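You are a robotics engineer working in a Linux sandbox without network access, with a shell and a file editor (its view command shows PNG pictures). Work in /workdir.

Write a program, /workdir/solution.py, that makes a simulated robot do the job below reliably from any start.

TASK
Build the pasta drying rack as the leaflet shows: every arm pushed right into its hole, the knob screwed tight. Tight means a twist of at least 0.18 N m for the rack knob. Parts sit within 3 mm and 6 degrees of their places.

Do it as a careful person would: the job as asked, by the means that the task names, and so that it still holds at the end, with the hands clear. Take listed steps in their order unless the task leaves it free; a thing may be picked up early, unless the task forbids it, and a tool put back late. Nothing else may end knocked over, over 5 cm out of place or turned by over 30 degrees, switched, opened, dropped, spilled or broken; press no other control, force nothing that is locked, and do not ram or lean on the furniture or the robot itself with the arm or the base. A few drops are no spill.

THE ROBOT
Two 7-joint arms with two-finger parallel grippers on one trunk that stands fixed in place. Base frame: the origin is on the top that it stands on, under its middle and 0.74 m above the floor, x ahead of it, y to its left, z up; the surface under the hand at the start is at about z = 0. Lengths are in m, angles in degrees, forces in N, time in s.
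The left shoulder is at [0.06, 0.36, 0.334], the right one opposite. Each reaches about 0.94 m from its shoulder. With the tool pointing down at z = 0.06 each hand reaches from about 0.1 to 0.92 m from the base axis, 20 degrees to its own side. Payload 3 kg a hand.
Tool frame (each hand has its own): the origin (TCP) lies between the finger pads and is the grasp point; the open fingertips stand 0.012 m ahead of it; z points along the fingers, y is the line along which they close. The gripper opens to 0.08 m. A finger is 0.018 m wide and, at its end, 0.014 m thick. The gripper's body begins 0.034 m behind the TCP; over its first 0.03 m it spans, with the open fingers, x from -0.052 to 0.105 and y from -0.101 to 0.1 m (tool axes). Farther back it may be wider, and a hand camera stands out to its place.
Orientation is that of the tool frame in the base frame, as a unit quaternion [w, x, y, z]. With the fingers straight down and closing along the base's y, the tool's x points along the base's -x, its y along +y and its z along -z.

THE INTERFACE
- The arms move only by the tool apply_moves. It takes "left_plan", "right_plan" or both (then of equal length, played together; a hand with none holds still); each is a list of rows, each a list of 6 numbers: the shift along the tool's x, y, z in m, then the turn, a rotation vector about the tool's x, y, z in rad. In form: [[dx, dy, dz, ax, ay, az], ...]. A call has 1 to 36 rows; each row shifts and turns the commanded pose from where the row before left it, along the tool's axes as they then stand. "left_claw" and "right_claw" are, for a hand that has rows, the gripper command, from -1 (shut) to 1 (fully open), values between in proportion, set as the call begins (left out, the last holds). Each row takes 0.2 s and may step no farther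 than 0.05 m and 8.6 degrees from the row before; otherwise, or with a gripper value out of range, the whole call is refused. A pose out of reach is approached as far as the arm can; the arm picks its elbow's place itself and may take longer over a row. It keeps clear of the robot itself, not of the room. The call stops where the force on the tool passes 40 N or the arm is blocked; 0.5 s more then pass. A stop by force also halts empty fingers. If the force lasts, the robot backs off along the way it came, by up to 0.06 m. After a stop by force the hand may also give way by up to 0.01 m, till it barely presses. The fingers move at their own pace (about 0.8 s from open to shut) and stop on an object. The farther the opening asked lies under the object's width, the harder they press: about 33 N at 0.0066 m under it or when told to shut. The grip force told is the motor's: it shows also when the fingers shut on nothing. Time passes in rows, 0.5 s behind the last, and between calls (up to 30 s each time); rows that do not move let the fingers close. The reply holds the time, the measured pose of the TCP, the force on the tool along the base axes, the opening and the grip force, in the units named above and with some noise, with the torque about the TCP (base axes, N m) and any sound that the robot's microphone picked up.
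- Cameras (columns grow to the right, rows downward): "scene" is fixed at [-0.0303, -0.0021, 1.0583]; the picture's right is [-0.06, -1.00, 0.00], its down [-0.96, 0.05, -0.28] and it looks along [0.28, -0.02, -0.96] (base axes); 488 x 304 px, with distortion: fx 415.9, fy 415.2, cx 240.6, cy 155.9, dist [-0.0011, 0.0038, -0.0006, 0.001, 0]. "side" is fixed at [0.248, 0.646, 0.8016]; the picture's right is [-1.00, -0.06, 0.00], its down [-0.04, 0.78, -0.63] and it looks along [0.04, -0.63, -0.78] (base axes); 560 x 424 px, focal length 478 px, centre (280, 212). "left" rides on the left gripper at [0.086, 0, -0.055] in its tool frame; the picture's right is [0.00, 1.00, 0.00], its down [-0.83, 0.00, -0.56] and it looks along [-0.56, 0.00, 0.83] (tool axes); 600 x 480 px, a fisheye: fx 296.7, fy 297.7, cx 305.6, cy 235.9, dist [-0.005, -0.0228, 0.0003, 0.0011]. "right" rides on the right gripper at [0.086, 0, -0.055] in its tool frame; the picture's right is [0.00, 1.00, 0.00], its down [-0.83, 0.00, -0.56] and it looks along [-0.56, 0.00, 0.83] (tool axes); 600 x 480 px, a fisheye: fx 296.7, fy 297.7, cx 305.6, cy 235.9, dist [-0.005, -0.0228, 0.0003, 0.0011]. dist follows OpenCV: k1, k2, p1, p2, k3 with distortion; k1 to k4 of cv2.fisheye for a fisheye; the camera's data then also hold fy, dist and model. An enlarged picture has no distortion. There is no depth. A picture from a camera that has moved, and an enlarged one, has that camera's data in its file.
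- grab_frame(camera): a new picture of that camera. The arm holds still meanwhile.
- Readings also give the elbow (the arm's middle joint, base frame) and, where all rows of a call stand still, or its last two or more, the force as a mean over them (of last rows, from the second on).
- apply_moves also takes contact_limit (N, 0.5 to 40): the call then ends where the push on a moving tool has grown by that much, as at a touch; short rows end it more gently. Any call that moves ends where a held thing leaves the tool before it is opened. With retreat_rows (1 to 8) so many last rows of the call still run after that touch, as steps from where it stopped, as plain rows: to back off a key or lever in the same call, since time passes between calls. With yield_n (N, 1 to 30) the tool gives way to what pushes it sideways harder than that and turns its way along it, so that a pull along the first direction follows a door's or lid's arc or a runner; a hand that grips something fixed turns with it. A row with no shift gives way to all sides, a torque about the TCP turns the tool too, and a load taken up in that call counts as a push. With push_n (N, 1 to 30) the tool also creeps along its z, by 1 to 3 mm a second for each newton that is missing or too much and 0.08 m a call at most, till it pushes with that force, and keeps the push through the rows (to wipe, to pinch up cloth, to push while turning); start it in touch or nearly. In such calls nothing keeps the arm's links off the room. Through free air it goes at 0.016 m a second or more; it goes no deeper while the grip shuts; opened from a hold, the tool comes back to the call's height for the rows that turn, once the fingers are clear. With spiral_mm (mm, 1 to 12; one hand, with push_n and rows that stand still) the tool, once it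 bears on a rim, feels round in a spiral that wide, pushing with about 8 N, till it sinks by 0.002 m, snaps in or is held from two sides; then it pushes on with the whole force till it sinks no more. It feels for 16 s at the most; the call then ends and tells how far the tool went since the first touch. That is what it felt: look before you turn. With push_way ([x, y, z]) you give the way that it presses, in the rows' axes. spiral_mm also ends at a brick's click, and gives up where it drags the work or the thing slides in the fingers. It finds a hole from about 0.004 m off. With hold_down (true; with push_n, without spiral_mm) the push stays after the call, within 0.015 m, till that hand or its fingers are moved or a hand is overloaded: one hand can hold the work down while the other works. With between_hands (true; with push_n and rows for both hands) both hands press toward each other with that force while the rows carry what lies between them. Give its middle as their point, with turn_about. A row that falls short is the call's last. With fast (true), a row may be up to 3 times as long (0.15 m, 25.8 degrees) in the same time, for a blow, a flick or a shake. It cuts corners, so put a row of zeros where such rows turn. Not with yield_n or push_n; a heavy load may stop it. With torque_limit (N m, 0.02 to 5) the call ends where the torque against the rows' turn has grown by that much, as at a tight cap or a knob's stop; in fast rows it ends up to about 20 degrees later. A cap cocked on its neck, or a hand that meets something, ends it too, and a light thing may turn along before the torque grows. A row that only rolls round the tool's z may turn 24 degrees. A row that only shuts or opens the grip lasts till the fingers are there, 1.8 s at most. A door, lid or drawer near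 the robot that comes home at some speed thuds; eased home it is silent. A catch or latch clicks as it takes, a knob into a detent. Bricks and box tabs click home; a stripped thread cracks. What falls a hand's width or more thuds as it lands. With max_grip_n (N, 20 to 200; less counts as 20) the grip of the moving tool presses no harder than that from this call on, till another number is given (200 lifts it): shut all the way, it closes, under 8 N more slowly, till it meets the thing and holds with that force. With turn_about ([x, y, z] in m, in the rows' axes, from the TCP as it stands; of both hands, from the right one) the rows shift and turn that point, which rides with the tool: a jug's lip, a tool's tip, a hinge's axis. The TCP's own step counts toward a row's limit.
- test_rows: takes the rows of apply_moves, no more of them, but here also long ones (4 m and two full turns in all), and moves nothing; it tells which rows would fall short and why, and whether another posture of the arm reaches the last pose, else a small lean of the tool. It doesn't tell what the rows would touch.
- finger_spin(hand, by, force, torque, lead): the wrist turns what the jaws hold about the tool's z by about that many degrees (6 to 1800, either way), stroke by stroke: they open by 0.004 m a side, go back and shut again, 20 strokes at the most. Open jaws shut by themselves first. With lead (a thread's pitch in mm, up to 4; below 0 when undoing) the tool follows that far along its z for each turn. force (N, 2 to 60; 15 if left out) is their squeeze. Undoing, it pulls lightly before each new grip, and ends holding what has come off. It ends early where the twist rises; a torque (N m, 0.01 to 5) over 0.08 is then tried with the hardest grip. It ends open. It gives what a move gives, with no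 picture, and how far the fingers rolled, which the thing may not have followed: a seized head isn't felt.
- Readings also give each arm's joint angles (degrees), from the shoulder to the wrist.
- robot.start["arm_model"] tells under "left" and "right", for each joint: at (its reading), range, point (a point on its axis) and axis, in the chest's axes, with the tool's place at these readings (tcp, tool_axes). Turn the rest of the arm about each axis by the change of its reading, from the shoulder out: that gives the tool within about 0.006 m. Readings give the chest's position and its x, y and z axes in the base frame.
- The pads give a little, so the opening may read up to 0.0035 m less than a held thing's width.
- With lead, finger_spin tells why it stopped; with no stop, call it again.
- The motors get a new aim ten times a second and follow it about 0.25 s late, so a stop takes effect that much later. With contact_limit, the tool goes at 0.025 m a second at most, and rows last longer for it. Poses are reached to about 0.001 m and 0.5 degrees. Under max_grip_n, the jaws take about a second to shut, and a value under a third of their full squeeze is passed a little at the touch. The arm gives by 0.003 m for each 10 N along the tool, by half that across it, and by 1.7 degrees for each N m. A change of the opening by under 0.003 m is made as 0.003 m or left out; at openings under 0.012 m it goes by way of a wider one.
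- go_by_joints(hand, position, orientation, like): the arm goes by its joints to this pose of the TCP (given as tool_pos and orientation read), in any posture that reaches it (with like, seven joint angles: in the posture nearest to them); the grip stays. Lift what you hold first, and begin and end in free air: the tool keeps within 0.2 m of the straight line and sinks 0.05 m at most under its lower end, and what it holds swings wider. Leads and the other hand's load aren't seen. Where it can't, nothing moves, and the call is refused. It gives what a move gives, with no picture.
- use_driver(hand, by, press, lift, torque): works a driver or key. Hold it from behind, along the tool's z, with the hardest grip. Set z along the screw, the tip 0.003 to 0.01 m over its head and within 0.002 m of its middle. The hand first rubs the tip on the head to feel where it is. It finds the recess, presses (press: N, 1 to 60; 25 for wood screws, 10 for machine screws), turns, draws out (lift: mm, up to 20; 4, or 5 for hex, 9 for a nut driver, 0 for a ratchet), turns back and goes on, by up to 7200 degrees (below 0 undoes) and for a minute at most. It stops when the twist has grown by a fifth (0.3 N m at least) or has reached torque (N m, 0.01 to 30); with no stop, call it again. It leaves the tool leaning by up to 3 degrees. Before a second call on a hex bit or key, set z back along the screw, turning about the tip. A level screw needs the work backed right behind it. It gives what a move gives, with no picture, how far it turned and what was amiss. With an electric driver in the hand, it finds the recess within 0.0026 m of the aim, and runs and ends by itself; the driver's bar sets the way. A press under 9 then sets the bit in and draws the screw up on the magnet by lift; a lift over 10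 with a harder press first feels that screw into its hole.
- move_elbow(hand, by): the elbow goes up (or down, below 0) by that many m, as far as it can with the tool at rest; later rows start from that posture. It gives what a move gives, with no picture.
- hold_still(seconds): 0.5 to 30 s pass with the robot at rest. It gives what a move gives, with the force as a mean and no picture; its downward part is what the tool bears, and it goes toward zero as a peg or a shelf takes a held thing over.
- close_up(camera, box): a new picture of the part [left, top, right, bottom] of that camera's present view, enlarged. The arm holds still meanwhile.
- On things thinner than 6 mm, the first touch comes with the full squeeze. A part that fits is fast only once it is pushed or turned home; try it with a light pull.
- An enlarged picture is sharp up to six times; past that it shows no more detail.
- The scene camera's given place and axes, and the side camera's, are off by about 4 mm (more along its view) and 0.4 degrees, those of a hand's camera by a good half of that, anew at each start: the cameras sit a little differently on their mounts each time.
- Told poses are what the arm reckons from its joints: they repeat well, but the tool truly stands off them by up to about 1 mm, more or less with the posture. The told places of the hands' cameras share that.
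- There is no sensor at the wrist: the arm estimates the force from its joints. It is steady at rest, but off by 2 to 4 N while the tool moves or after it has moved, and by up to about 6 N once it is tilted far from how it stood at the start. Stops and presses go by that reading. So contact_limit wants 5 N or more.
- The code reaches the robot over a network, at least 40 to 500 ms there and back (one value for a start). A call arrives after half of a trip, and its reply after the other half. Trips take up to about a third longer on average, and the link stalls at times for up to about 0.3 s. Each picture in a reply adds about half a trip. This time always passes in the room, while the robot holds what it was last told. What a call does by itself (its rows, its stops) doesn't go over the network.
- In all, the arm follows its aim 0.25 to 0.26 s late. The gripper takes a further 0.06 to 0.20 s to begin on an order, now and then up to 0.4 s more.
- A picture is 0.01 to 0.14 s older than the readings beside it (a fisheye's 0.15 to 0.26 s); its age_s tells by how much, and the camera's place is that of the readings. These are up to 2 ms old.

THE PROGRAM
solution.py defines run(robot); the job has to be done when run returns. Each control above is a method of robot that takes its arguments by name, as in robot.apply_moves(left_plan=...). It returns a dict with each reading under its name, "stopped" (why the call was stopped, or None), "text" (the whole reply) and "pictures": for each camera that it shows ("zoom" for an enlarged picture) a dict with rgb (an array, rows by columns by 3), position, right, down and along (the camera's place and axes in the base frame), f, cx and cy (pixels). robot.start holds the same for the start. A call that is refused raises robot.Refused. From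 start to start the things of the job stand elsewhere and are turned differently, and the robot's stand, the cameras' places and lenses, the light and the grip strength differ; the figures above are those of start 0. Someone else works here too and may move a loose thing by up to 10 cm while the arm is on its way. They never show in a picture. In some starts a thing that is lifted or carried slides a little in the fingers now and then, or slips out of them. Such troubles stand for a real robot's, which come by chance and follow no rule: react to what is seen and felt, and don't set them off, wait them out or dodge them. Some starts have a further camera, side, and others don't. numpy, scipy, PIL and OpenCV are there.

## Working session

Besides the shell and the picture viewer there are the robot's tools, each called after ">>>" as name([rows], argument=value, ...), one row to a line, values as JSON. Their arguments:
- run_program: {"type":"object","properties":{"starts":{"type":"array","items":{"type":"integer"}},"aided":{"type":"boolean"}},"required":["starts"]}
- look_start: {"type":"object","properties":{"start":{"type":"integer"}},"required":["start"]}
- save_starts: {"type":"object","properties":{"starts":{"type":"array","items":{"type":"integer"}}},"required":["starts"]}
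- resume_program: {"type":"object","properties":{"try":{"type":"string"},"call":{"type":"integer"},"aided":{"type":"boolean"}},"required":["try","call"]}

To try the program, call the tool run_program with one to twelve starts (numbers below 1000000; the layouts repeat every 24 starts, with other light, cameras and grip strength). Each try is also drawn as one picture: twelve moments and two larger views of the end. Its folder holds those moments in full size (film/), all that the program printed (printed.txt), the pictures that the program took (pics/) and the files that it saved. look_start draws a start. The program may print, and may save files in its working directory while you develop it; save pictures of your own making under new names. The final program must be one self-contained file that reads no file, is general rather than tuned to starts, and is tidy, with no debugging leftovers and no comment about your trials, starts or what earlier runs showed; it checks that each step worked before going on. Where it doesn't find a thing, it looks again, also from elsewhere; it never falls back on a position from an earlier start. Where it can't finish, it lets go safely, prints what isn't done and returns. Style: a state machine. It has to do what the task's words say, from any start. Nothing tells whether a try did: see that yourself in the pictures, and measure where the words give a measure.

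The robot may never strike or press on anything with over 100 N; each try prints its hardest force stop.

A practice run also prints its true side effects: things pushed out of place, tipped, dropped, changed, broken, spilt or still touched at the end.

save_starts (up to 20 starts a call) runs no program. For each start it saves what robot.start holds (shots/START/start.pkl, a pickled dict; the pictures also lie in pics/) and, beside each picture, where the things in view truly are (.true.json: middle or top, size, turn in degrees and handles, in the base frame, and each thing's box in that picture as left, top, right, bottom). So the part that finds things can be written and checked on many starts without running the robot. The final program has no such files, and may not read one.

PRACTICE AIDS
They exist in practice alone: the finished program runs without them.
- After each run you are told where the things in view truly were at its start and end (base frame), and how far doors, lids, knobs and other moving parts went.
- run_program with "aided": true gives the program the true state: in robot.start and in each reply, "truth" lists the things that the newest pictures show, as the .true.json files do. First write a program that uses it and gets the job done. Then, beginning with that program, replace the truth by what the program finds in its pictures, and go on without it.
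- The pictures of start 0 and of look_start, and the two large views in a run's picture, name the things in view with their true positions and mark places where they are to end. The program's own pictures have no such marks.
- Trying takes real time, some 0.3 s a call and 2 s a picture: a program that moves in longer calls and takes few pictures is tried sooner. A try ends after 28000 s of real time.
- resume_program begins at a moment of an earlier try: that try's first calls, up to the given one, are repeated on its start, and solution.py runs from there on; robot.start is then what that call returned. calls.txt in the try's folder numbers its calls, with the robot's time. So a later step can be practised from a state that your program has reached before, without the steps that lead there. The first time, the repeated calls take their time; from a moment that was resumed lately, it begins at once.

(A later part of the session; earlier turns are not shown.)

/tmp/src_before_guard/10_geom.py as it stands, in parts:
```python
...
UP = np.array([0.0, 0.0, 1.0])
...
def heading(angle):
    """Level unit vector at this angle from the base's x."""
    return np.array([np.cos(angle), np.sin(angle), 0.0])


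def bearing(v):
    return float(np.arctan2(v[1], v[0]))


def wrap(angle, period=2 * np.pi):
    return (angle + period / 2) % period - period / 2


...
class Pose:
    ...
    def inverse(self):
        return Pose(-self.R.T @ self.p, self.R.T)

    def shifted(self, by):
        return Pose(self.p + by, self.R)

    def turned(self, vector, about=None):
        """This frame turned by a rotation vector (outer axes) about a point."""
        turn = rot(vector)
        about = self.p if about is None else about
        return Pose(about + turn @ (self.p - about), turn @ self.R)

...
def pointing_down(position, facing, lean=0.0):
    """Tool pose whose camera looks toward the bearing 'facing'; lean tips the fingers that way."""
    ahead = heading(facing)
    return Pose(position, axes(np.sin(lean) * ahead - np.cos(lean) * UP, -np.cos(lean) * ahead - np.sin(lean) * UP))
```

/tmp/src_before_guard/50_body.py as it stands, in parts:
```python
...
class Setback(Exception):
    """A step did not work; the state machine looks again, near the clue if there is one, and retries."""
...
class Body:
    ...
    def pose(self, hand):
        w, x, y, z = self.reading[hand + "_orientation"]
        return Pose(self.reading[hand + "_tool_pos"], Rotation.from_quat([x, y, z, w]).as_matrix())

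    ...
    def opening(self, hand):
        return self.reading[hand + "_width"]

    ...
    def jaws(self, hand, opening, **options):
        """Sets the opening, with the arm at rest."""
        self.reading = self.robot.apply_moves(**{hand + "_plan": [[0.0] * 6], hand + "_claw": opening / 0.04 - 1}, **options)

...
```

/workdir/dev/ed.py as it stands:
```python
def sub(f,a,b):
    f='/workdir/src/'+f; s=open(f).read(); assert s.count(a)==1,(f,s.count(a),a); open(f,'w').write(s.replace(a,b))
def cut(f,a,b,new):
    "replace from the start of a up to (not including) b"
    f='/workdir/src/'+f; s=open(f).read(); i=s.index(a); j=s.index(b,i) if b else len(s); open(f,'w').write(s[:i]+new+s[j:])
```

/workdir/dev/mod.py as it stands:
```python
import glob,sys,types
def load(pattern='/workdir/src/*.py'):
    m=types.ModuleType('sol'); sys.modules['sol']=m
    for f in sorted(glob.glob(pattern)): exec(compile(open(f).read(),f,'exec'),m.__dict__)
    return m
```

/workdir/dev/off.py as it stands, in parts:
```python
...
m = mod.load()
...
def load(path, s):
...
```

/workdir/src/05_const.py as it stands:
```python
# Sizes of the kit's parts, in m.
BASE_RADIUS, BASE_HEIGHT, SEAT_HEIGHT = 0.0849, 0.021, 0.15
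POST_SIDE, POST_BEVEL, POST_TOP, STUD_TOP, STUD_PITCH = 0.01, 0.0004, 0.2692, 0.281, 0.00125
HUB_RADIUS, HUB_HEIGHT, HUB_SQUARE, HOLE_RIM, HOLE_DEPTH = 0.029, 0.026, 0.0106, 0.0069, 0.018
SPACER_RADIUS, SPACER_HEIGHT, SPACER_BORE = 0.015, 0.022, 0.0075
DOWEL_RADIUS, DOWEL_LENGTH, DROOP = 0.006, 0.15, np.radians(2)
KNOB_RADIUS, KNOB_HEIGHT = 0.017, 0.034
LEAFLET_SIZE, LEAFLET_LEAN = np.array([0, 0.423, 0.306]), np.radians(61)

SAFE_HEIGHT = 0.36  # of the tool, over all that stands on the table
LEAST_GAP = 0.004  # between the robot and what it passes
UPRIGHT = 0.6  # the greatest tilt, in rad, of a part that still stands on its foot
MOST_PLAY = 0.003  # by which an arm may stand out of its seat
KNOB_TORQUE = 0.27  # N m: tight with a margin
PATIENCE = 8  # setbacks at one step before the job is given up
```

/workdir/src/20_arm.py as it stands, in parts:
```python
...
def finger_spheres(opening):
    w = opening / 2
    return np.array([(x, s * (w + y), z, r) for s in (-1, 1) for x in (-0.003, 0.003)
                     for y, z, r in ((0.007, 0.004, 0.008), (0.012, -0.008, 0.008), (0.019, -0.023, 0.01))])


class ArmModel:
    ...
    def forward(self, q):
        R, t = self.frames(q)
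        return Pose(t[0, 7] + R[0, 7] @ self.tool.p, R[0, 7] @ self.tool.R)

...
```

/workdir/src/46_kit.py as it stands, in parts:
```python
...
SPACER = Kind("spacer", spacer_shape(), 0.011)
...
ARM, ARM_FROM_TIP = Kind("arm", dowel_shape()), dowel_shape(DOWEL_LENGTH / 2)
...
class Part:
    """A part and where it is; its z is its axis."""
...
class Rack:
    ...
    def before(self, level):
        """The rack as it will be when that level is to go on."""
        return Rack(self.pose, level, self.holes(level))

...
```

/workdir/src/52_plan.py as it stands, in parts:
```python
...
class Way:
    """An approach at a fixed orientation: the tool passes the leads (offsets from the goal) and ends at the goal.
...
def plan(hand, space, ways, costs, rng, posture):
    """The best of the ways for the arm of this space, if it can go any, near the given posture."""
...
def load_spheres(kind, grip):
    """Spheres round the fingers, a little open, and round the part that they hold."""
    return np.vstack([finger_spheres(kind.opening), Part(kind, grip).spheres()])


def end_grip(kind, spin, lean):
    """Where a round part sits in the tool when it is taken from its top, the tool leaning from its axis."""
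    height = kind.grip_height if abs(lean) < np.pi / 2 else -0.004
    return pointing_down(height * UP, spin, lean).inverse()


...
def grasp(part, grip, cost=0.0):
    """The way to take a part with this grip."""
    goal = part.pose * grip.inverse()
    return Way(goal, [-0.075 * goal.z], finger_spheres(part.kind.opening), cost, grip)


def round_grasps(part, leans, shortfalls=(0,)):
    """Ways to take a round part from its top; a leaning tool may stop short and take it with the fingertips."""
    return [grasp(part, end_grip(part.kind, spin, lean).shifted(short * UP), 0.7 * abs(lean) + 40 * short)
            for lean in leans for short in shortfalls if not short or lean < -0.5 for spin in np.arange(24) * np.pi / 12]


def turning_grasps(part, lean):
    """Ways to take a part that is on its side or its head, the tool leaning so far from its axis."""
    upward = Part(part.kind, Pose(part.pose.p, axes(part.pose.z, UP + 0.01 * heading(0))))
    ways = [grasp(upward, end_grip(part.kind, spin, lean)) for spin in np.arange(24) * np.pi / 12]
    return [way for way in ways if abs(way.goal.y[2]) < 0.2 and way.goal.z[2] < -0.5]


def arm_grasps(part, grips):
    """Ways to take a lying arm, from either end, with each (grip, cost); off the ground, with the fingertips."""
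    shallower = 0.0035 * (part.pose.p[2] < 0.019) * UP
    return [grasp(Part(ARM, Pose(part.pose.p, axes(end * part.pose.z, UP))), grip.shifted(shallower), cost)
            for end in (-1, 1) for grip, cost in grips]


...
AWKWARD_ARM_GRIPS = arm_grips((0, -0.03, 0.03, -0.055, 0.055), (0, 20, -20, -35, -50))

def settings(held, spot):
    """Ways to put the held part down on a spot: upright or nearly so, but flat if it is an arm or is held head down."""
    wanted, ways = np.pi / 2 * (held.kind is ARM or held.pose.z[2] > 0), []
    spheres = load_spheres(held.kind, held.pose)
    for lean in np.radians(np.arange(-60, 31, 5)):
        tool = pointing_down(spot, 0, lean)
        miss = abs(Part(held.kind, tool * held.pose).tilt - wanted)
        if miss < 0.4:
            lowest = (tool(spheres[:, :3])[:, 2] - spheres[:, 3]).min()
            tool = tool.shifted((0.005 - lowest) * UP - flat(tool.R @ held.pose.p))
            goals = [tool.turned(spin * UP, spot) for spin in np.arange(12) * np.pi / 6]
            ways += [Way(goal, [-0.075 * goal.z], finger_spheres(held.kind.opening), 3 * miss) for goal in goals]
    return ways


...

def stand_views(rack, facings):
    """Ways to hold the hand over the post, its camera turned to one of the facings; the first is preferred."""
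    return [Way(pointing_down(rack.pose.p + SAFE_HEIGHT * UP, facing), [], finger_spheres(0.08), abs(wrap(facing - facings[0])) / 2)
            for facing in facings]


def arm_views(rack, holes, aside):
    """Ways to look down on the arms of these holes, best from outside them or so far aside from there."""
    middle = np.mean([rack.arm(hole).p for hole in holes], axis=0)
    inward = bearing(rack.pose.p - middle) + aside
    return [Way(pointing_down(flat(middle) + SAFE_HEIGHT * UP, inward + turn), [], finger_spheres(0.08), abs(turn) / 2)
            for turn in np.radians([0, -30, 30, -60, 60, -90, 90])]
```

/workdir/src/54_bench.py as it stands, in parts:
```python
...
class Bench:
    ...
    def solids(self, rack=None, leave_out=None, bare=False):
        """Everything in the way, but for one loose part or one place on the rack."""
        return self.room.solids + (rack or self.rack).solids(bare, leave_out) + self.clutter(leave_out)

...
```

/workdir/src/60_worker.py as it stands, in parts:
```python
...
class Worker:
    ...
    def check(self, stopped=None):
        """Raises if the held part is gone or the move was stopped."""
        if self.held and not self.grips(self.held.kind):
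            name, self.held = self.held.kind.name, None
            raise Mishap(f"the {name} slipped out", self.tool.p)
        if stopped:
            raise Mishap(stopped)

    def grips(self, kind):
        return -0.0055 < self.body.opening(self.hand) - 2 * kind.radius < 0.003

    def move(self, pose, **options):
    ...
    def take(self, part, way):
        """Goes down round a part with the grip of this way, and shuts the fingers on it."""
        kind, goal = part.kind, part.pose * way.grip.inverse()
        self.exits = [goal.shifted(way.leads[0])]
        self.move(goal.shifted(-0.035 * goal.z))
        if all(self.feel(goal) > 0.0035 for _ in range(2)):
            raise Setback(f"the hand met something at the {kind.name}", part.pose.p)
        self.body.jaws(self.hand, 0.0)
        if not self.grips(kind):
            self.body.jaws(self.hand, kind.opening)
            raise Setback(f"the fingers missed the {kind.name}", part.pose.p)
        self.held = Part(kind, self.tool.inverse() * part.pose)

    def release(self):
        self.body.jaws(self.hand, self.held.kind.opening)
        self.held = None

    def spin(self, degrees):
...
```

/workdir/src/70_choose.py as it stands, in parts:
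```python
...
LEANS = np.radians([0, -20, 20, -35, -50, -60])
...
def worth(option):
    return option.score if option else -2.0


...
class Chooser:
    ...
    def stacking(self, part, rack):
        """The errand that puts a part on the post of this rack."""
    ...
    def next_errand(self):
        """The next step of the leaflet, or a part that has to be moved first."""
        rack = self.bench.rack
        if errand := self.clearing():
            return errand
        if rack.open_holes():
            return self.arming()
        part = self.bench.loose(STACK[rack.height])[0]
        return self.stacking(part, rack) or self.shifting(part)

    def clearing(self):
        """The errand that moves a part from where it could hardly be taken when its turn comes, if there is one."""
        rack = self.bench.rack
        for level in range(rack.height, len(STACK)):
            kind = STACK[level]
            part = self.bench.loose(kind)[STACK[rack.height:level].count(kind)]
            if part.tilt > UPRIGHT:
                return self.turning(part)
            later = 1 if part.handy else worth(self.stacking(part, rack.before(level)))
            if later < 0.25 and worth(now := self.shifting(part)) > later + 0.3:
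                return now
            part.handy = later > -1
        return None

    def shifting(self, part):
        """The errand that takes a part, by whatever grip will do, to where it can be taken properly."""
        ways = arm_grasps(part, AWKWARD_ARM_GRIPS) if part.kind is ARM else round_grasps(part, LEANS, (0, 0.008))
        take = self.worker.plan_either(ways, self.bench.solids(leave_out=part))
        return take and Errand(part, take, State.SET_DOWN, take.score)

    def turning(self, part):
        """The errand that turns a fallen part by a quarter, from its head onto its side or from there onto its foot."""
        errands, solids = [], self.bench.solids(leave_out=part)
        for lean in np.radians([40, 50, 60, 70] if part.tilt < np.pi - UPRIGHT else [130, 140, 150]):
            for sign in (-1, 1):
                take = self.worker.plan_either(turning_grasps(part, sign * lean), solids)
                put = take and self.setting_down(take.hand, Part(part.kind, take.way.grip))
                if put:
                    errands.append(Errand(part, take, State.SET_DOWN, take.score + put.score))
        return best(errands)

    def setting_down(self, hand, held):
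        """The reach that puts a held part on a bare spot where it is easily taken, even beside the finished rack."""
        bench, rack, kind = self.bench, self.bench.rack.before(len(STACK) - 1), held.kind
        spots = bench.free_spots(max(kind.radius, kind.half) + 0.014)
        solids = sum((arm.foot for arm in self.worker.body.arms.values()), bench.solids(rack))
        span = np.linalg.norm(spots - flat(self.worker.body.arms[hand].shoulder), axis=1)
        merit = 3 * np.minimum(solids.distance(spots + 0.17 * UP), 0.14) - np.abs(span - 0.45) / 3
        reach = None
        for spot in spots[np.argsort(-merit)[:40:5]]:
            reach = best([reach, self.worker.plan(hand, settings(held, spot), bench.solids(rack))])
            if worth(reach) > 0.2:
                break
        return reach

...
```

```bash
cd /workdir && cat src/44_fit.py; cat > /tmp/c62.py <<'P'
from off import *
import time
j = load('/workdir/runs/043_start62/k0010_CALIBRATE.pkl', 62)
w, rack = j.worker, j.bench.rack
print(j.body.arms['right'].forward(m.PARKED).p, j.body.arms['right'].forward(m.PARKED).z)
hand='left'
toward = m.bearing(rack.pose.p - j.body.arms[hand].shoulder)
for back in (0.03,0.06,0.09,0.12,0.16):
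    out=[]
    for turn in range(-100,101,20):
        views = [m.Way(m.pointing_down(rack.pose.p + m.SAFE_HEIGHT * m.UP - back*m.heading(toward), toward+np.radians(turn)), [], m.finger_spheres(0.08))]
        r = w.plan(hand, views, j.bench.solids())
        out.append((turn, None if not r else round(float(r.score),2)))
    print(back, out)
P
./py /tmp/c62.py
```

```text
# ---------------------------------------------------------------- fitting shapes to pictures


class Trace:
    """A shape's outline in one picture, and how it moves with small shifts and turns along the given axes."""

    def __init__(self, picture, shape, pose, along, others):
        points, tangents = shape.outline(pose.inverse()(picture.frame.p))
        points, tangents = pose(points), tangents @ pose.R.T
        self.total = len(points)
        seen = picture.shows(points, others)
        points, tangents = points[seen], tangents[seen]
        self.picture, self.points, self.pixels = picture, points, picture.project(points)
        slope = np.stack([picture.project(points + step) - self.pixels for step in 1e-5 * np.eye(3)], -1) / 1e-5
        self.normals = unit(np.einsum("nij,nj->ni", slope, tangents)[:, ::-1] * (1, -1) + 1e-12)
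        lever = np.stack([np.cross(axis, points - pose.p) for axis in along.T], -1)
        self.motion = np.concatenate([slope @ along, slope @ lever], 2)
        self.across = np.einsum("ni,nik->nk", self.normals, self.motion)


class Fit:
    """Finds the pose of a shape near a guess; spread is the guess's doubt in shift and turn along the axes."""

    def __init__(self, pictures, shape, guess, spread, along=None, others=None):
        self.pictures, self.shape, self.others = pictures, shape, others
        self.guess = self.pose = guess
        self.spread = np.maximum(spread, 1e-6)
        self.along = np.eye(3) if along is None else along
        self.quality = self.ends = self.seen = 0.0
        self.covariance = np.diag(self.spread ** 2)

    def _traces(self):
        traces = [Trace(picture, self.shape, self.pose, self.along, self.others) for picture in self.pictures]
        return [trace for trace in traces if len(trace.points) >= 8]

    def offset(self):
        return np.concatenate([(self.pose.p - self.guess.p) @ self.along, rotvec(self.pose.R @ self.guess.R.T) @ self.along])

    def _step(self, step):
        self.pose = self.pose.turned(self.along @ step[3:]).shifted(self.along @ step[:3])

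    def search(self, count=1500):
        """A population of poses climbs onto the edges, first blurred and then ever sharper."""
        rng = np.random.default_rng(0)
        for doubt in (1.0, 0.3):
            traces = self._traces()
            if not traces:
                break
            motion = np.vstack([trace.across for trace in traces])
            stiffness = motion.T @ motion / len(motion)
            reach = doubt * np.sqrt(np.trace(stiffness * np.outer(self.spread, self.spread)))
            offset, steps = self.offset(), rng.normal(size=(count, 6)) * self.spread * doubt
            steps[0] = 0
            for blur in [b for b in (8, 8, 5, 5, 3) if b < reach / 3] + [3, 2, 2, 1.3]:
                score = np.hstack([self._support(trace, steps, blur) for trace in traces]).mean(1)
                score -= 0.004 * (((steps + offset) / self.spread) ** 2).sum(1)
                best = steps[np.argsort(-score)[:count // 12]]
                jitter = np.linalg.cholesky(np.linalg.inv(4 * stiffness / blur ** 2 + np.diag(4 / self.spread ** 2)))
                steps = np.vstack([best, np.repeat(best, 11, 0) + rng.normal(size=(11 * len(best), 6)) @ jitter.T])
            self._step(best[0])
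        return self.refine()

    @staticmethod
    def _support(trace, steps, blur):
        some = slice(None, None, len(trace.points) // 120 + 1)
        pixels = trace.pixels[some] + (steps @ trace.motion[some].reshape(-1, 6).T).reshape(len(steps), -1, 2)
        return trace.picture.edges.support(pixels, trace.normals[some], blur)

    def refine(self):
        """Draws the outline onto the nearest edges; quality is the share of it that then lies on one."""
        for reach in (4, 3, 2, 2):
            traces = self._traces()
            if not traces:
                self.quality = self.ends = self.seen = 0.0
                break
            found = [trace.picture.edges.nearest(trace.pixels, trace.normals, reach) for trace in traces]
            miss, clear = np.hstack(found)
            motion, step = np.vstack([trace.across for trace in traces]), np.zeros(6)
            for _ in range(4):
                weight = clear / (1 + ((miss - motion @ step) / (0.4 * reach)) ** 2) ** 2 / 2
                matrix = motion.T @ (motion * weight[:, None]) + np.diag(self.spread ** -2.0)
                step = np.linalg.solve(matrix, motion.T @ (weight * miss) - self.offset() / self.spread ** 2)
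            self._step(step)
            hits = clear / (1 + ((miss - motion @ step) / 1.5) ** 4)
            height = (np.vstack([trace.points for trace in traces]) - self.pose.p) @ self.pose.z
            self.quality = float(hits.mean())
            self.ends = min(np.mean(hits[end]) if end.any() else 0.0
                            for end in (height < self.shape.bottom + 0.002, height > self.shape.top - 0.002))
            self.seen = max(len(trace.points) / trace.total for trace in traces)
            self.covariance = np.linalg.inv(matrix)
        return self

    def rate(self, blur=1.3):
        """How well the outline lies on edges just as it stands."""
        traces = self._traces()
        return float(np.hstack([self._support(t, np.zeros((1, 6)), blur) for t in traces]).mean()) if traces else 0.0


def best_spin(fits, shape):
    """The bearing of a shape with four like sides that suits best where these fits have found its round form."""
    def rate(angle):
        return sum(Fit(fit.pictures, shape, spun(fit.pose, angle), np.zeros(6), others=fit.others).rate(2) for fit in fits)

    return max(np.radians(np.arange(0, 90, 2.5)), key=rate)


def spun(pose, angle):
    """The pose turned about its own axis, so that its x has this bearing."""
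    return Pose(pose.p, axes(pose.z, heading(angle)))


def square_bearing(fits, shape):
    """How a shape with four like sides is turned, from fits of its round form in several views."""
    rough, doubt = best_spin(fits, shape), (0.0003, 0.0003, 0.0003, 0.001, 0.001, 0.05)
    fits = [Fit(fit.pictures, shape, spun(fit.pose, rough), doubt, others=fit.others).refine() for fit in fits]
    return rough + np.average([fit.offset()[5] for fit in fits], weights=[1 / fit.covariance[5, 5] for fit in fits])


def mount_error(fits):
    """The error of a hand camera's mount, from free fits of the stand, which truly stands upright on the table."""
    rows = [np.eye(6, 8) / np.array([0.0015, 0.0015, 0.005, 0.004, 0.004, 0.004])[:, None]]
    misses = [np.zeros(6)]
    for fit in fits:
        camera = fit.pictures[0].frame
        lever = np.cross(camera.R.T, fit.pose.p - camera.p).T
        effect = np.block([[camera.R, lever], [np.zeros((3, 3)), camera.R]])[:5]
        arm_error = effect @ np.diag([0.0003 ** 2] * 3 + [0.0008 ** 2] * 3) @ effect.T
        weight = np.linalg.inv(np.linalg.cholesky(fit.covariance[:5, :5] + arm_error))
        rows.append(weight @ np.hstack([effect, -np.eye(5, 2)]))
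        misses.append(-weight @ np.concatenate([fit.pose.p - flat(fits[0].pose.p), np.cross(UP, fit.pose.z)[:2]]))
    error = np.linalg.lstsq(np.vstack(rows), np.concatenate(misses), rcond=None)[0]
    return Pose(error[:3], rot(error[3:6]))
[ 0.19454022 -0.4145386   0.49739104] [-0.03236954  0.01299887 -0.99939144]
0.03 [(-100, None), (-80, -0.68), (-60, None), (-40, -0.68), (-20, -0.68), (0, None), (20, -0.68), (40, None), (60, None), (80, None), (100, -0.72)]
0.06 [(-100, 0.75), (-80, 0.92), (-60, 0.93), (-40, 0.93), (-20, 0.93), (0, -0.13), (20, -0.51), (40, 0.51), (60, 0.41), (80, 0.72), (100, -0.5)]
0.09 [(-100, 0.92), (-80, 0.93), (-60, 0.93), (-40, 0.93), (-20, 0.93), (0, 0.93), (20, 0.43), (40, 0.64), (60, 0.92), (80, 0.91), (100, 0.68)]
0.12 [(-100, 0.92), (-80, 0.93), (-60, 0.93), (-40, 0.93), (-20, 0.93), (0, 0.93), (20, 0.93), (40, 0.93), (60, 0.92), (80, 0.92), (100, 0.91)]
0.16 [(-100, 0.92), (-80, 0.93), (-60, 0.93), (-40, 0.94), (-20, 0.94), (0, 0.94), (20, 0.93), (40, 0.93), (60, 0.92), (80, 0.92), (100, 0.91)]
```

```bash
cd /workdir && sed -n 60,124p src/42_shape.py; cat dev/drop.py; cat /tmp/d1.py; grep -n "SETBACK\|CHOOSE -> PICK\|SEARCH ->" runs/043_start75/log.txt | cut -c1-220 | tail -42
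```

```text
        for side in (-1, 1):
            angle = bearing(eye) + side * np.arccos(cosine)
            outward = np.hstack([np.cos(angle), np.sin(angle), 0 * angle])
            points.append(radius * outward + height * UP)
            tangents.append(out * UP - up * outward)
        points, tangents = np.vstack(points), np.vstack(tangents)
        way = unit(eye - points)
        ray = points[:, None] + way[:, None] * np.geomspace(0.002, self.top - self.bottom, 24)[:, None]
        bulk = np.interp(ray[..., 2], self.solid[:, 1], self.solid[:, 0], left=0, right=0)
        free = (np.hypot(ray[..., 0], ray[..., 1]) >= bulk - 0.0004).all(1) & (np.abs((way * tangents).sum(1)) < 0.97)
        return points[free], tangents[free]


def bevelled(r, h, low, high):
    """The skin of a cylinder with a bevel at each end."""
    return [(0, -h), (r - low, -h), (r, low - h), (r, h - high), (r - high, h), (0, h)]


def side_hole(angle):
    """The rim of a hub's side hole."""
    across, height, _ = ring(HOLE_RIM, 0, 28)[0].T
    depth = np.sqrt(HUB_RADIUS ** 2 - across ** 2)
    turn = rot(angle * UP).T
    points = np.column_stack([depth, across, height]) @ turn
    tangents = unit(np.column_stack([across * height / depth, -height, across])) @ turn
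    return crease(points, tangents, unit(points * (1, 1, 0)))


def hub_shape(twist=None, square_hole=True):
    """A hub, with its square hole along the axes and its side holes at a twist to it; without a twist, plain."""
    r, h, marks = HUB_RADIUS, HUB_HEIGHT / 2, []
    if twist is not None:
        marks = [side_hole(twist + k * np.pi / 2) for k in range(4)] + [square(HUB_SQUARE, h, UP)] * square_hole
    return Shape([bevelled(r, h, 0.0008, 0.003)], marks, rounded=[-h, 0.0008 - h])


def stand_shape(post=True):
    body = [(0, 0), (BASE_RADIUS, 0), (BASE_RADIUS, BASE_HEIGHT - 0.0025), (BASE_RADIUS - 0.002, BASE_HEIGHT),
            (0.0199, BASE_HEIGHT), (0.016, SEAT_HEIGHT), (0.005, SEAT_HEIGHT)]
    stud = [(0.004, POST_TOP), (0.004, STUD_TOP - 0.0014), (0.003, STUD_TOP), (0, STUD_TOP)]
    edges = []
    for angle in np.arange(4) * np.pi / 2:
        for side in (-1, 1):
            corner = POST_SIDE / 2 * heading(angle) + side * (POST_SIDE / 2 - POST_BEVEL) * heading(angle + np.pi / 2)
            edges.append(straight(corner + (SEAT_HEIGHT + 0.04) * UP, corner + POST_TOP * UP,
                                  heading(angle), heading(angle + side * np.pi / 4)))
    return Shape([body, stud], soft=edges * post, solid=body + [(0.005, POST_TOP)] + stud)


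def spacer_shape():
    r, h, b = SPACER_RADIUS, SPACER_HEIGHT / 2, SPACER_BORE
    bores = [crease(points, np.cross(UP, out), side * UP) for side in (-1, 1)
             for points, out in (ring(b + 0.001, side * h, 24), ring(b, side * (h - 0.001), 24))]
    return Shape([bevelled(r, h, 0.0007, 0.0007)], bores, rounded=[0.0007 - h, h - 0.0007], step=0.002)


def dowel_shape(middle=0.0):
    skin = np.array(bevelled(DOWEL_RADIUS, DOWEL_LENGTH / 2, 0.0015, 0.0015)) + (0, middle)
    return Shape([skin], rounded=skin[2:4, 1])


def knob_shape():
    r, h = KNOB_RADIUS, KNOB_HEIGHT / 2
    skin = [(0, -h), (0.014, -h), (0.014, -0.005), (r, 0), (r, 0.011), (0.012, h), (0, h)]
    return Shape([skin], rounded=[0, 0.011], step=0.002)
PATIENCE = 10
def _prepare(j):
    import hashlib
    seed = int(hashlib.md5(j.body.robot.start['pictures']['scene']['rgb'].tobytes()).hexdigest()[:6], 16); rng = np.random.default_rng(seed)
    todo = [(k, rng.choice([40, 90])) for k in _DROPS]; choose = Job.choose
    def chosen(self):
        out = choose(self); w, b = self.worker, self.bench
        if out is not State.PICK: return out
        if not todo:
            return out if self.errand.then is State.SET_DOWN else State.FINISH if _STOP else out
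        kind, lean = todo.pop(0); parts = b.loose(kind); part = parts[rng.integers(len(parts))]
        ways = arm_grasps(part, ARM_GRIPS) if kind is ARM else round_grasps(part, np.radians([-50]))
        take = w.plan_either(ways, b.solids(leave_out=part))
        if not take: _say('DROP no take', kind.name); return State.CHOOSE
        self.errand = Errand(part, take, State.SET_DOWN, 0); self.pick()
        if not w.held: todo.insert(0, (kind, lean)); return State.CHOOSE
        spots = b.free_spots(0.05); spots = spots[np.argsort(np.linalg.norm(spots - (0.3, 0, 0), axis=1) - 2 * np.minimum(b.solids().distance(spots + 0.2 * UP), 0.18))][:40:8]
        if kind is ARM: lean = 0
        ways = [Way(pointing_down(s + (0.125 if lean > 60 else 0.075) * UP, f, np.radians(lean)), [], finger_spheres(0.08)) for s in spots for f in np.arange(12) * np.pi / 6]
        put = w.plan(w.hand, ways, b.solids())
        if not put: _say('DROP no put', kind.name); return State.SET_DOWN
        w.travel(put); _say('DROP', kind.name, lean, _mm(w.tool.p)); self.body.jaws(w.hand, 0.08); w.check()
        return State.CHOOSE
    Job.choose = chosen
_wrap(Gauge, "close_look", lambda g, a, out: _say("  close", a[0].kind.name, out and (_mm(out.pose.p), round(np.degrees(out.tilt)), [(t["name"], t["tilt"]) for t in _truth[0] if np.linalg.norm(np.array(t["centre"]) - out.pose.p) < 0.02])))
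_DROPS = [WHITE, RED, GREEN, KNOB, SPACER, ARM]; _STOP = True
36:  354  130.6 c70 SEARCH -> CHOOSE arm(0.391,0.240,23,q1.29) arm(0.392,-0.247,23,q1.32) arm(0.391,-0.206,23,q1.35) arm(0.391,-0.166,23,q1.28) arm(0.391,-0.126,23,q1.27) spa(0.429,-0.073,14,q1.18) arm(0.390,0.400,21,q1.
39:  362  130.6 c70 CHOOSE -> PICK white hub [193.4, 404.5, 19.1] left SET_DOWN None score -0.62 q[-16.0, 10.0, -11.0, 158.0, 8.0, 63.0, -7.0]
53:  465  180.8 c92 SEARCH -> CHOOSE arm(0.391,0.240,23,q1.29) arm(0.392,-0.247,23,q1.32) arm(0.391,-0.206,23,q1.35) arm(0.391,-0.166,23,q1.28) arm(0.391,-0.126,23,q1.27) spa(0.429,-0.073,14,q1.18) arm(0.390,0.400,21,q1.
54:  468  180.8 c92 CHOOSE -> PICK red hub [57.0, 215.2, 14.9] right SET_DOWN None score -0.49 q[9.0, 63.0, 62.0, 131.0, -115.0, 20.0, -144.0]
59:  522  209.6 c103 SETBACK pick the hand met something at the red hub
63:  558  227.9 c113 SEARCH -> CHOOSE arm(0.391,0.240,23,q1.29) arm(0.392,-0.247,23,q1.32) arm(0.391,-0.206,23,q1.35) arm(0.391,-0.166,23,q1.28) arm(0.391,-0.126,23,q1.27) spa(0.429,-0.073,14,q1.18) arm(0.390,0.400,21,q1
64:  560  227.9 c113 CHOOSE -> PICK knob [251.4, -305.0, 22.6] left SET_DOWN None score 0.55 q[27.0, 48.0, 44.0, 110.0, -43.0, 23.0, -190.0]
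73:  629  261.9 c126 SETBACK set_down the knob slipped out
98: 1122  476.1 c201 SETBACK search no knob is to be found
105: 1175  497.4 c210 SEARCH -> CHOOSE arm(0.391,0.240,23,q1.29) arm(0.390,0.400,21,q1.36) arm(0.392,0.321,22,q1.32) arm(0.391,0.361,22,q1.31) whi(0.480,0.524,15,q1.13) arm(0.390,-0.167,24,q1.32) arm(0.391,-0.326,23,q1.1
106: 1179  497.4 c210 CHOOSE -> PICK green hub [250.7, 296.1, 21.3] right THREAD None score 0.59 q[49.0, 39.0, 22.0, 105.0, 11.0, 33.0, 102.0]
121: 1285  550.0 c235 CHOOSE -> PICK arm [390.8, 240.1, 23.0] right INSERT (0, 3) score 1.06 q[83.0, 43.0, -25.0, 94.0, 23.0, 47.0, 48.0]
139: 1406  597.2 c263 CHOOSE -> PICK arm [390.6, -125.0, 23.7] right INSERT (0, 2) score 0.55 q[20.0, 14.0, 10.0, 139.0, 11.0, 45.0, -158.0]
157: 1529  646.7 c291 CHOOSE -> PICK knob [354.2, -145.5, 33.0] left SET_DOWN None score -0.62 q[45.0, 34.0, 10.0, 104.0, 11.0, 56.0, -139.0]
160: 1561  668.8 c299 SETBACK pick the knob is not where it was
166: 1585  673.2 c303 SEARCH -> CHOOSE arm(0.390,0.400,21,q1.36) arm(0.392,0.321,22,q1.32) arm(0.391,0.361,22,q1.31) whi(0.480,0.524,15,q1.13) arm(0.391,-0.326,23,q1.19) arm(0.390,-0.286,24,q1.33) red(0.055,0.213,13,q1.3
167: 1589  673.2 c303 CHOOSE -> PICK arm [390.3, 279.6, 22.2] right INSERT (0, 1) score 0.80 q[62.0, 46.0, 1.0, 84.0, -1.0, 49.0, 64.0]
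185: 1719  735.2 c334 CHOOSE -> PICK arm [390.4, -165.6, 23.4] right INSERT (0, 0) score 0.81 q[18.0, 11.0, 8.0, 142.0, 10.0, 45.0, -162.0]
203: 1846  782.6 c366 CHOOSE -> PICK spacer [429.1, -77.1, 16.8] right THREAD None score 0.31 q[35.0, 18.0, 0.0, 131.0, 8.0, 44.0, -104.0]
219: 1950  820.4 c390 CHOOSE -> PICK white hub [480.1, 524.3, 15.2] left THREAD None score 0.86 q[-70.0, 16.0, 45.0, 145.0, -29.0, 26.0, -75.0]
234: 2053  865.5 c415 CHOOSE -> PICK arm [390.4, -205.8, 22.9] left INSERT (2, 1) score 0.52 q[88.0, 41.0, -31.0, 102.0, 28.0, 45.0, -137.0]
254: 2205  922.5 c449 CHOOSE -> PICK arm [391.6, 320.9, 21.9] left INSERT (2, 0) score 0.81 q[-1.0, 6.0, 7.0, 150.0, 2.0, 43.0, -176.0]
272: 2333  961.6 c475 CHOOSE -> PICK arm [391.3, 361.0, 22.2] left INSERT (2, 3) score 0.85 q[1.0, 6.0, -1.0, 150.0, 0.0, 43.0, -180.0]
290: 2479 1003.6 c502 CHOOSE -> PICK arm [384.7, -244.7, 22.7] left INSERT (2, 2) score 0.96 q[58.0, 41.0, 5.0, 94.0, -4.0, 45.0, -116.0]
308: 2632 1048.0 c530 CHOOSE -> PICK spacer [243.2, -163.5, 19.1] left THREAD None score 0.84 q[103.0, 27.0, -32.0, 124.0, 26.0, 37.0, 37.0]
324: 2771 1087.0 c553 CHOOSE -> PICK red hub [55.1, 213.3, 13.1] right THREAD None score -0.92 q[104.0, 24.0, -15.0, 129.0, 59.0, 24.0, -97.0]
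329: 2826 1111.2 c565 SETBACK pick the hand met something at the red hub
334: 2876 1131.2 c575 SEARCH -> CHOOSE arm(0.390,0.400,21,q1.36) arm(0.391,-0.326,23,q1.19) arm(0.390,-0.286,24,q1.33) arm(0.391,0.439,22,q1.37) arm(0.176,0.719,14,q1.17) kno(0.314,-0.036,19,q0.91) red(0.057,0.214,17,q1.
335: 2877 1131.2 c575 CHOOSE -> PICK red hub [56.9, 214.2, 17.5] left SET_DOWN None score -0.40 q[144.0, -13.0, -67.0, 169.0, -10.0, 53.0, 33.0]
347: 2984 1171.2 c593 CHOOSE -> PICK red hub [528.7, 428.7, 14.7] left THREAD None score 0.91 q[37.0, 19.0, -41.0, 141.0, 27.0, 27.0, 25.0]
365: 3105 1210.8 c618 CHOOSE -> PICK arm [389.7, 400.2, 21.4] left INSERT (4, 0) score 0.61 q[-82.0, -51.0, 94.0, 161.0, 78.0, 53.0, -58.0]
383: 3230 1255.1 c645 CHOOSE -> PICK arm [390.5, -286.0, 23.8] right INSERT (4, 1) score 0.90 q[-64.0, -48.0, 93.0, 160.0, 76.0, 50.0, -38.0]
401: 3340 1301.7 c673 CHOOSE -> PICK arm [390.8, 438.7, 22.2] left INSERT (4, 3) score 0.49 q[90.0, 43.0, -86.0, 160.0, 74.0, 45.0, 117.0]
419: 3542 1366.6 c708 CHOOSE -> PICK arm [390.5, -326.1, 22.8] left INSERT (4, 2) score 0.91 q[65.0, 55.0, -2.0, 68.0, 1.0, 57.0, -116.0]
437: 3724 1413.8 c738 SETBACK choose the next knob can't be reached
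443: 3750 1419.1 c742 SEARCH -> CHOOSE arm(0.176,0.719,14,q1.17) kno(0.313,-0.036,13,q0.84)
446: 3750 1419.1 c742 SETBACK choose the next knob can't be reached
452: 3788 1436.4 c749 SEARCH -> CHOOSE arm(0.176,0.719,14,q1.17) kno(0.313,-0.034,14,q0.77)
455: 3788 1436.4 c749 SETBACK choose the next knob can't be reached
480: 4380 1673.6 c832 SETBACK search no knob is to be found
504: 4900 1886.4 c902 SETBACK search no knob is to be found
```

```bash
cd /workdir && cat /tmp/g3.py; sed -n 54,59p runs/043_start75/log.txt | cut -c1-260; sed -n 324,329p runs/043_start75/log.txt | cut -c1-260; awk '$1>=97 && $1<=104' runs/043_start75/moves.txt | cut -c1-330;  awk '$1>=559 && $1<=565' runs/043_start75/moves.txt | cut -c1-330
```

```text
from gaps import *
j=bench_of(3); run=sys.argv[1]; a,b=int(sys.argv[2]),int(sys.argv[3]); Q={h:m.PARKED for h in m.HANDS}
for n,name,h,p,q,w in moves(run):
    Q[h]=q
    if a<=n<=b: print(n,name,h,(p*1000).round(),np.degrees(q).round(),[(round(g*1000),t) for g,t in gaps(j,h,q,w,Q[m.other_hand(h)])][:2])
  468  180.8 c92 CHOOSE -> PICK red hub [57.0, 215.2, 14.9] right SET_DOWN None score -0.49 q[9.0, 63.0, 62.0, 131.0, -115.0, 20.0, -144.0]
  508  203.3 c99   at right -0.49 [75.7, 175.3, 84.5] dq 2.0
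  511  203.3 c100   fit pick q0.97 s1.00 p[55.4, 214.8, 14.4] d[-1.6, -0.4, -0.4] [-2.1, 2.1, -0.0] yaw-0.0 
  520  208.2 c102   feel left 7.3 F [0.2, 1.3, 2.3] off [0.4, 0.1, -7.3]
  522  209.6 c103   feel left 7.4 F [0.4, 1.4, 2.3] off [0.3, 0.2, -7.3]
  522  209.6 c103 SETBACK pick the hand met something at the red hub
 2771 1087.0 c553 CHOOSE -> PICK red hub [55.1, 213.3, 13.1] right THREAD None score -0.92 q[104.0, 24.0, -15.0, 129.0, 59.0, 24.0, -97.0]
 2808 1104.2 c561   at right -0.92 [74.5, 195.3, 92.2] dq 4.0
 2811 1104.2 c562   fit pick q0.75 s1.00 p[55.7, 214.0, 12.7] d[0.6, 0.7, -0.4] [0.2, -0.9, 0.0] yaw0.0 
 2822 1109.1 c564   feel left 19.4 F [-0.8, -0.5, 3.0] off [-0.4, 0.4, -19.4]
 2826 1111.2 c565   feel left 19.4 F [-0.8, -0.8, 2.9] off [-0.4, 0.4, -19.4]
 2826 1111.2 c565 SETBACK pick the hand met something at the red hub
97 200.1 go_by r 0 [313.1, 200.9, 234.0] [0.082, 0.523, 0.784, 0.323] F [0.3, 2.0, 1.2] M [-0.24, -0.04, 0.05] w 0.08 q [-5.0, 35.6, 75.6, 126.1, -96.0, 41.6, -158.5] 
98 201.9 go_by r 0 [74.4, 174.6, 84.7] [-0.248, 0.467, 0.83, 0.18] F [0.1, 2.5, 1.8] M [-0.37, -0.02, 0.09] w 0.08 q [10.4, 60.1, 60.8, 131.1, -115.3, 17.7, -141.9] 
99 203.3 apply r 3 [75.7, 175.3, 84.5] [-0.252, 0.467, 0.828, 0.181] F [-0.4, 1.6, 1.1] M [-0.05, -0.04, 0.03] w 0.0741 q [10.3, 60.4, 60.6, 130.8, -115.6, 17.3, -142.0] 
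101 205.1 apply r 2 [64.5, 196.8, 51.1] [-0.258, 0.474, 0.827, 0.156] F [0.5, -1.6, 2.4] M [0.05, -0.11, -0.02] w 0.0741 q [16.5, 65.3, 56.5, 124.8, -112.5, 16.8, -144.7] 
102 208.2 apply r 12 [57.2, 211.4, 29.6] [-0.253, 0.478, 0.826, 0.157] F [0.2, 1.3, 2.3] M [-0.06, -0.25, 0.15] w 0.0741 q [20.0, 68.9, 55.2, 120.7, -114.9, 18.2, -142.9] 
103 209.6 apply r 3 [57.3, 211.4, 29.6] [-0.253, 0.478, 0.826, 0.157] F [0.4, 1.4, 2.3] M [-0.07, -0.24, 0.15] w 0.0741 q [20.0, 68.9, 55.2, 120.7, -114.9, 18.2, -142.9] 
104 211.2 apply r 4 [73.9, 174.7, 82.8] [-0.258, 0.473, 0.827, 0.161] F [-1.7, 0.6, -0.3] M [-0.09, -0.22, -0.1] w 0.0741 q [11.5, 59.4, 59.2, 130.6, -110.2, 15.1, -145.1] 
559 1101.6 go_by r 0 [70.0, 181.0, 102.3] [-0.034, 0.843, -0.492, -0.214] F [-1.1, -0.6, 1.7] M [0.03, -0.08, -0.06] w 0.0464 q [96.7, 20.1, -7.7, 132.2, 63.8, 24.4, -88.0] 
560 1102.8 go_by r 0 [74.6, 195.4, 92.2] [-0.061, 0.909, -0.376, -0.167] F [0.2, -0.3, 2.1] M [0.07, -0.01, 0.01] w 0.0464 q [100.0, 23.4, -10.5, 129.4, 56.6, 22.8, -96.1] 
561 1104.2 apply r 3 [74.5, 195.3, 92.2] [-0.061, 0.909, -0.377, -0.167] F [0.3, -0.4, 2.1] M [0.08, -0.01, 0.02] w 0.0745 q [100.0, 23.3, -10.4, 129.4, 56.7, 22.7, -96.1] 
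563 1105.9 apply r 2 [64.0, 205.5, 54.8] [-0.067, 0.909, -0.38, -0.156] F [-1.6, -1.6, 2.5] M [0.25, -0.11, -0.01] w 0.0745 q [98.9, 29.8, -6.9, 125.7, 60.5, 18.6, -98.4] 
564 1109.1 apply r 12 [59.8, 209.3, 40.1] [-0.068, 0.909, -0.379, -0.161] F [-0.8, -0.5, 3.0] M [0.13, -0.1, 0.01] w 0.0745 q [97.4, 32.3, -4.9, 124.0, 62.8, 17.6, -100.6] 
565 1111.2 apply r 7 [59.8, 209.3, 40.1] [-0.068, 0.909, -0.379, -0.161] F [-0.8, -0.8, 2.9] M [0.17, -0.09, 0.02] w 0.0745 q [97.4, 32.3, -4.9, 124.0, 62.8, 17.6, -100.6] 
```

```bash
cd /workdir && cat dev/gaps.py; cp /tmp/g3.py dev/g3.py; ./py dev/g3.py 043_start75 97 104;  ./py dev/g3.py 043_start75 559 565; grep -n "^102 \|^564 " runs/043_start75/calls.txt | cut -c1-600
```

```text
from off import *
import re,ast,sys
def moves(run):
    out=[]
    for l in open(f'/workdir/runs/{run}/moves.txt'):
        w=l.split(); L=re.findall(r'\[[^\]]*\]',l)
        out.append((int(w[0]),w[2],'left' if w[3]=='l' else 'right',np.array(ast.literal_eval(L[0]))/1000,np.radians(ast.literal_eval(L[4])),float(l.split(' w ')[1].split()[0])))
    return out
def gaps(j,hand,q,w,qo):
    arm=j.body.arms[hand]; c,r=arm.spheres(q,m.finger_spheres(w)); c=c[0]; link=np.concatenate([arm.link,np.full(len(arm.hand),7),np.full(12,8)])
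    oa=j.body.arms[m.other_hand(hand)]; co,ro=oa.spheres(qo,m.finger_spheres(0.08)); co=co[0]; lo=np.concatenate([oa.link,np.full(len(oa.hand),7),np.full(12,8)])
    D=np.linalg.norm(c[:,None]-c[None],axis=2)-r[:,None]-r[None]; ok=((link[:,None]>=5)&(link[None]<=2))|((link[:,None]>=7)&(link[None]<=4)); D[~ok]=9
    a,b=np.unravel_index(D.argmin(),D.shape)
    E=np.linalg.norm(c[:,None]-co[None],axis=2)-r[:,None]-ro[None]; e,f=np.unravel_index(E.argmin(),E.shape)
    P=m.POLE.distance(c)-r
    return (D.min(),f'own L{link[a]}#{a}-L{link[b]}#{b}'),(E.min(),f'oth L{link[e]}#{e}-L{lo[f]}#{f}'),(P.min(),f'pole L{link[P.argmin()]}#{P.argmin()}')
if __name__=='__main__':
  j=bench_of(3)
  for run in sys.argv[1:]:
    Q={h:m.PARKED for h in m.HANDS}; rows=[]
    log=open(f'/workdir/runs/{run}/log.txt').read(); bad={int(x) for x in re.findall(r' c(\d+) SETBACK \w+ (?:the hand met|the arm fell)',log)}
    for n,name,h,p,q,w in moves(run):
        Q[h]=q; g=gaps(j,h,q,w,Q[m.other_hand(h)]); rows.append((n,g))
        if n in bad: print(run,'STALL',n,h,p,np.degrees(q).round(),[(round(a*1000),b) for a,b in g])
    for k in range(3):
        good=[(n,g[k]) for n,g in rows if n>40 and not any(0<=b-n<=1 for b in bad)]
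        print('   least',[(n,round(g[0]*1000),g[1]) for n,g in sorted(good,key=lambda t:t[1][0])[:1]],end='')
    print()
97 go_by right [313. 201. 234.] [  -5.   36.   76.  126.  -96.   42. -158.] [(164, 'own L5#19-L2#11'), (80, 'oth L7#46-L1#7')]
98 go_by right [ 74. 175.  85.] [  10.   60.   61.  131. -115.   18. -142.] [(156, 'own L5#19-L2#11'), (71, 'oth L7#46-L0#5')]
99 apply right [ 76. 175.  84.] [  10.   60.   61.  131. -116.   17. -142.] [(157, 'own L5#19-L2#11'), (71, 'oth L7#46-L0#5')]
101 apply right [ 64. 197.  51.] [  16.   65.   56.  125. -112.   17. -145.] [(171, 'own L5#19-L2#11'), (46, 'oth L7#46-L0#4')]
102 apply right [ 57. 211.  30.] [  20.   69.   55.  121. -115.   18. -143.] [(182, 'own L5#19-L2#11'), (33, 'oth L7#46-L0#3')]
103 apply right [ 57. 211.  30.] [  20.   69.   55.  121. -115.   18. -143.] [(182, 'own L5#19-L2#11'), (33, 'oth L7#46-L0#3')]
104 apply right [ 74. 175.  83.] [  12.   59.   59.  131. -110.   15. -145.] [(156, 'own L5#19-L2#11'), (68, 'oth L7#46-L0#5')]
559 go_by right [ 70. 181. 102.] [ 97.  20.  -8. 132.  64.  24. -88.] [(172, 'own L5#18-L2#11'), (47, 'oth L5#20-L1#7')]
560 go_by right [ 75. 195.  92.] [100.  23. -10. 129.  57.  23. -96.] [(178, 'own L5#18-L2#11'), (46, 'oth L5#20-L1#7')]
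561 apply right [ 74. 195.  92.] [100.  23. -10. 129.  57.  23. -96.] [(178, 'own L5#18-L2#11'), (45, 'oth L6#24-L1#7')]
563 apply right [ 64. 206.  55.] [ 99.  30.  -7. 126.  60.  19. -98.] [(186, 'own L5#18-L2#11'), (40, 'oth L7#26-L0#2')]
564 apply right [ 60. 209.  40.] [  97.   32.   -5.  124.   63.   18. -101.] [(190, 'own L5#18-L2#11'), (34, 'oth L7#26-L0#2')]
565 apply right [ 60. 209.  40.] [  97.   32.   -5.  124.   63.   18. -101.] [(190, 'own L5#18-L2#11'), (34, 'oth L7#26-L0#2')]
102:102 208.2 s apply_moves
564:564 1109.1 s apply_moves
```

```bash
cd /workdir && cp -r src /tmp/src_043 && ./py - <<'P'
from ed import *
cut('52_plan.py', 'def turning_grasps(part, lean):', 'def arm_grasps(part, grips):', '''def fallen_grasps(part):
    """Ways to take a part that is on its side or its head, by its flanks or its ends; best so that it can be stood up."""
    kind, ways = part.kind, []
    for facing, lean in product(bearing(part.pose.z) + np.arange(24) * np.pi / 12, np.radians([30, 20, 0, -20, -35, -50, -60])):
        tool, pose = pointing_down(part.pose.p, facing, lean), part.pose
        if 0.15 < abs(tool.y @ pose.z) < 0.97:
            continue
        if kind is SPACER and tool.z @ pose.z > 0:
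            pose = pose.turned(np.pi * pose.x)
        tool = tool.shifted(np.interp(tool.z @ pose.z, (-0.3, 0, 0.3), (kind.grip_height, 0, -0.004)) * pose.z)
        quarters, miss = best_rest(Part(kind, tool.inverse() * pose))
        for short in (0, 0.004, 0.008):
            grip = tool.shifted(-short * tool.z).inverse() * pose
            ways.append(grasp(Part(kind, pose), grip, 2 * quarters + 2 * miss + 0.3 * abs(lean) + 40 * short))
    return ways


''')
cut('52_plan.py', 'def settings(held, spot):', "    spheres = load_spheres(held.kind, held.pose)", '''def best_rest(held):
    """The fewest quarter turns off its foot at which a held part can be put down, and by what angle it then misses that."""
    tilts = [Part(held.kind, pointing_down(np.zeros(3), 0, lean) * held.pose).tilt for lean in np.radians(np.arange(-50, 31, 10))]
    quarters = 1 if held.kind is ARM else max(0, np.ceil((min(tilts) - TOPPLE) / (np.pi / 2)))
    return quarters, np.abs(np.array(tilts) - quarters * np.pi / 2).min()


def settings(held, spot):
    """Ways to put the held part down on a spot: on its foot if its grip allows, and an arm on its side."""
    wanted, ways = best_rest(held)[0] * np.pi / 2, []
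''')
sub('52_plan.py', 'if miss < 0.4:', 'if miss < TOPPLE:')
sub('52_plan.py', '''    height = kind.grip_height if abs(lean) < np.pi / 2 else -0.004
    return pointing_down(height * UP, spin, lean).inverse()''', '''    return pointing_down(kind.grip_height * UP, spin, lean).inverse()''')
sub('05_const.py', 'MOST_PLAY =', 'TOPPLE = 0.4  # the greatest angle, in rad, through which a part may be left to settle when it is put down\nMOST_PLAY =')
cut('52_plan.py', 'def stand_views(rack, facings):', 'def arm_views(', '''def stand_views(rack, facings):
    """Ways to hold the hand over the post, or else short of it, with its camera at one of the facings; best the first."""
    return [Way(pointing_down(rack.pose.p + SAFE_HEIGHT * UP - back * heading(facing), facing), [], finger_spheres(0.08),
                abs(wrap(facing - facings[0])) / 2 + 5 * back) for facing in facings for back in (0, 0.06, 0.12)]


''')
cut('70_choose.py', '    def turning(self, part):', '    def setting_down(', '')
sub('70_choose.py', '''        ways = arm_grasps(part, AWKWARD_ARM_GRIPS) if part.kind is ARM else round_grasps(part, LEANS, (0, 0.008))
''', '''        if part.kind is ARM:
            ways = arm_grasps(part, AWKWARD_ARM_GRIPS)
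        else:
            ways = fallen_grasps(part) if part.tilt > UPRIGHT else round_grasps(part, LEANS, (0, 0.008))
''')
sub('70_choose.py', '''            if part.tilt > UPRIGHT:
                return self.turning(part)
            later = 1 if part.handy else worth(self.stacking(part, rack.before(level)))
            if later < 0.25 and worth(now := self.shifting(part)) > later + 0.3:
                return now
''', '''            later = -np.inf if part.tilt > UPRIGHT else 1 if part.handy else worth(self.stacking(part, rack.before(level)))
            if later < 0.25 and (now := self.shifting(part)) and now.score > later + 0.3:
                return now
''')
sub('70_choose.py', '''        """The errand that moves a part from where it could hardly be taken when its turn comes, if there is one."""''',
 '''        """The errand that moves a part that has fallen over or could hardly be taken when its turn comes, if there is one."""''')
sub('70_choose.py', '''        return self.stacking(part, rack) or self.shifting(part)''', '''        return (part.tilt <= UPRIGHT and self.stacking(part, rack)) or self.shifting(part)''')
sub('60_worker.py', '''        if self.held and not self.grips(self.held.kind):''', '''        if self.held and not self.grips(self.held):''')
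sub('60_worker.py', '''    def grips(self, kind):
        return -0.0055 < self.body.opening(self.hand) - 2 * kind.radius < 0.003
''', '''    def grips(self, held):
        """Whether the fingers stand as far apart as this part is wide between them."""
        width = 2 * (held.kind.half if abs(held.pose.z[1]) > 0.7 else held.kind.radius)
        return -0.0055 < self.body.opening(self.hand) - width < 0.003
''')
sub('60_worker.py', '''        if not self.grips(kind):
            self.body.jaws(self.hand, kind.opening)
            raise Setback(f"the fingers missed the {kind.name}", part.pose.p)
        self.held = Part(kind, self.tool.inverse() * part.pose)
''', '''        held = Part(kind, self.tool.inverse() * part.pose)
        if not self.grips(held):
            self.body.jaws(self.hand, kind.opening)
            raise Setback(f"the fingers missed the {kind.name}", part.pose.p)
        self.held = held
''')
P
cat src/00_head.py; grep -n "turning\|\.grips(" -r src dev | grep -v Binary
```

```text
"""Builds the pasta drying rack."""

from collections import Counter
from contextlib import suppress
from enum import Enum, auto
from functools import cached_property
from itertools import chain

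import cv2
import numpy as np
from scipy.spatial.transform import Rotation
src/60_worker.py:116:        if self.held and not self.grips(self.held):
src/60_worker.py:196:        if not self.grips(held):
```

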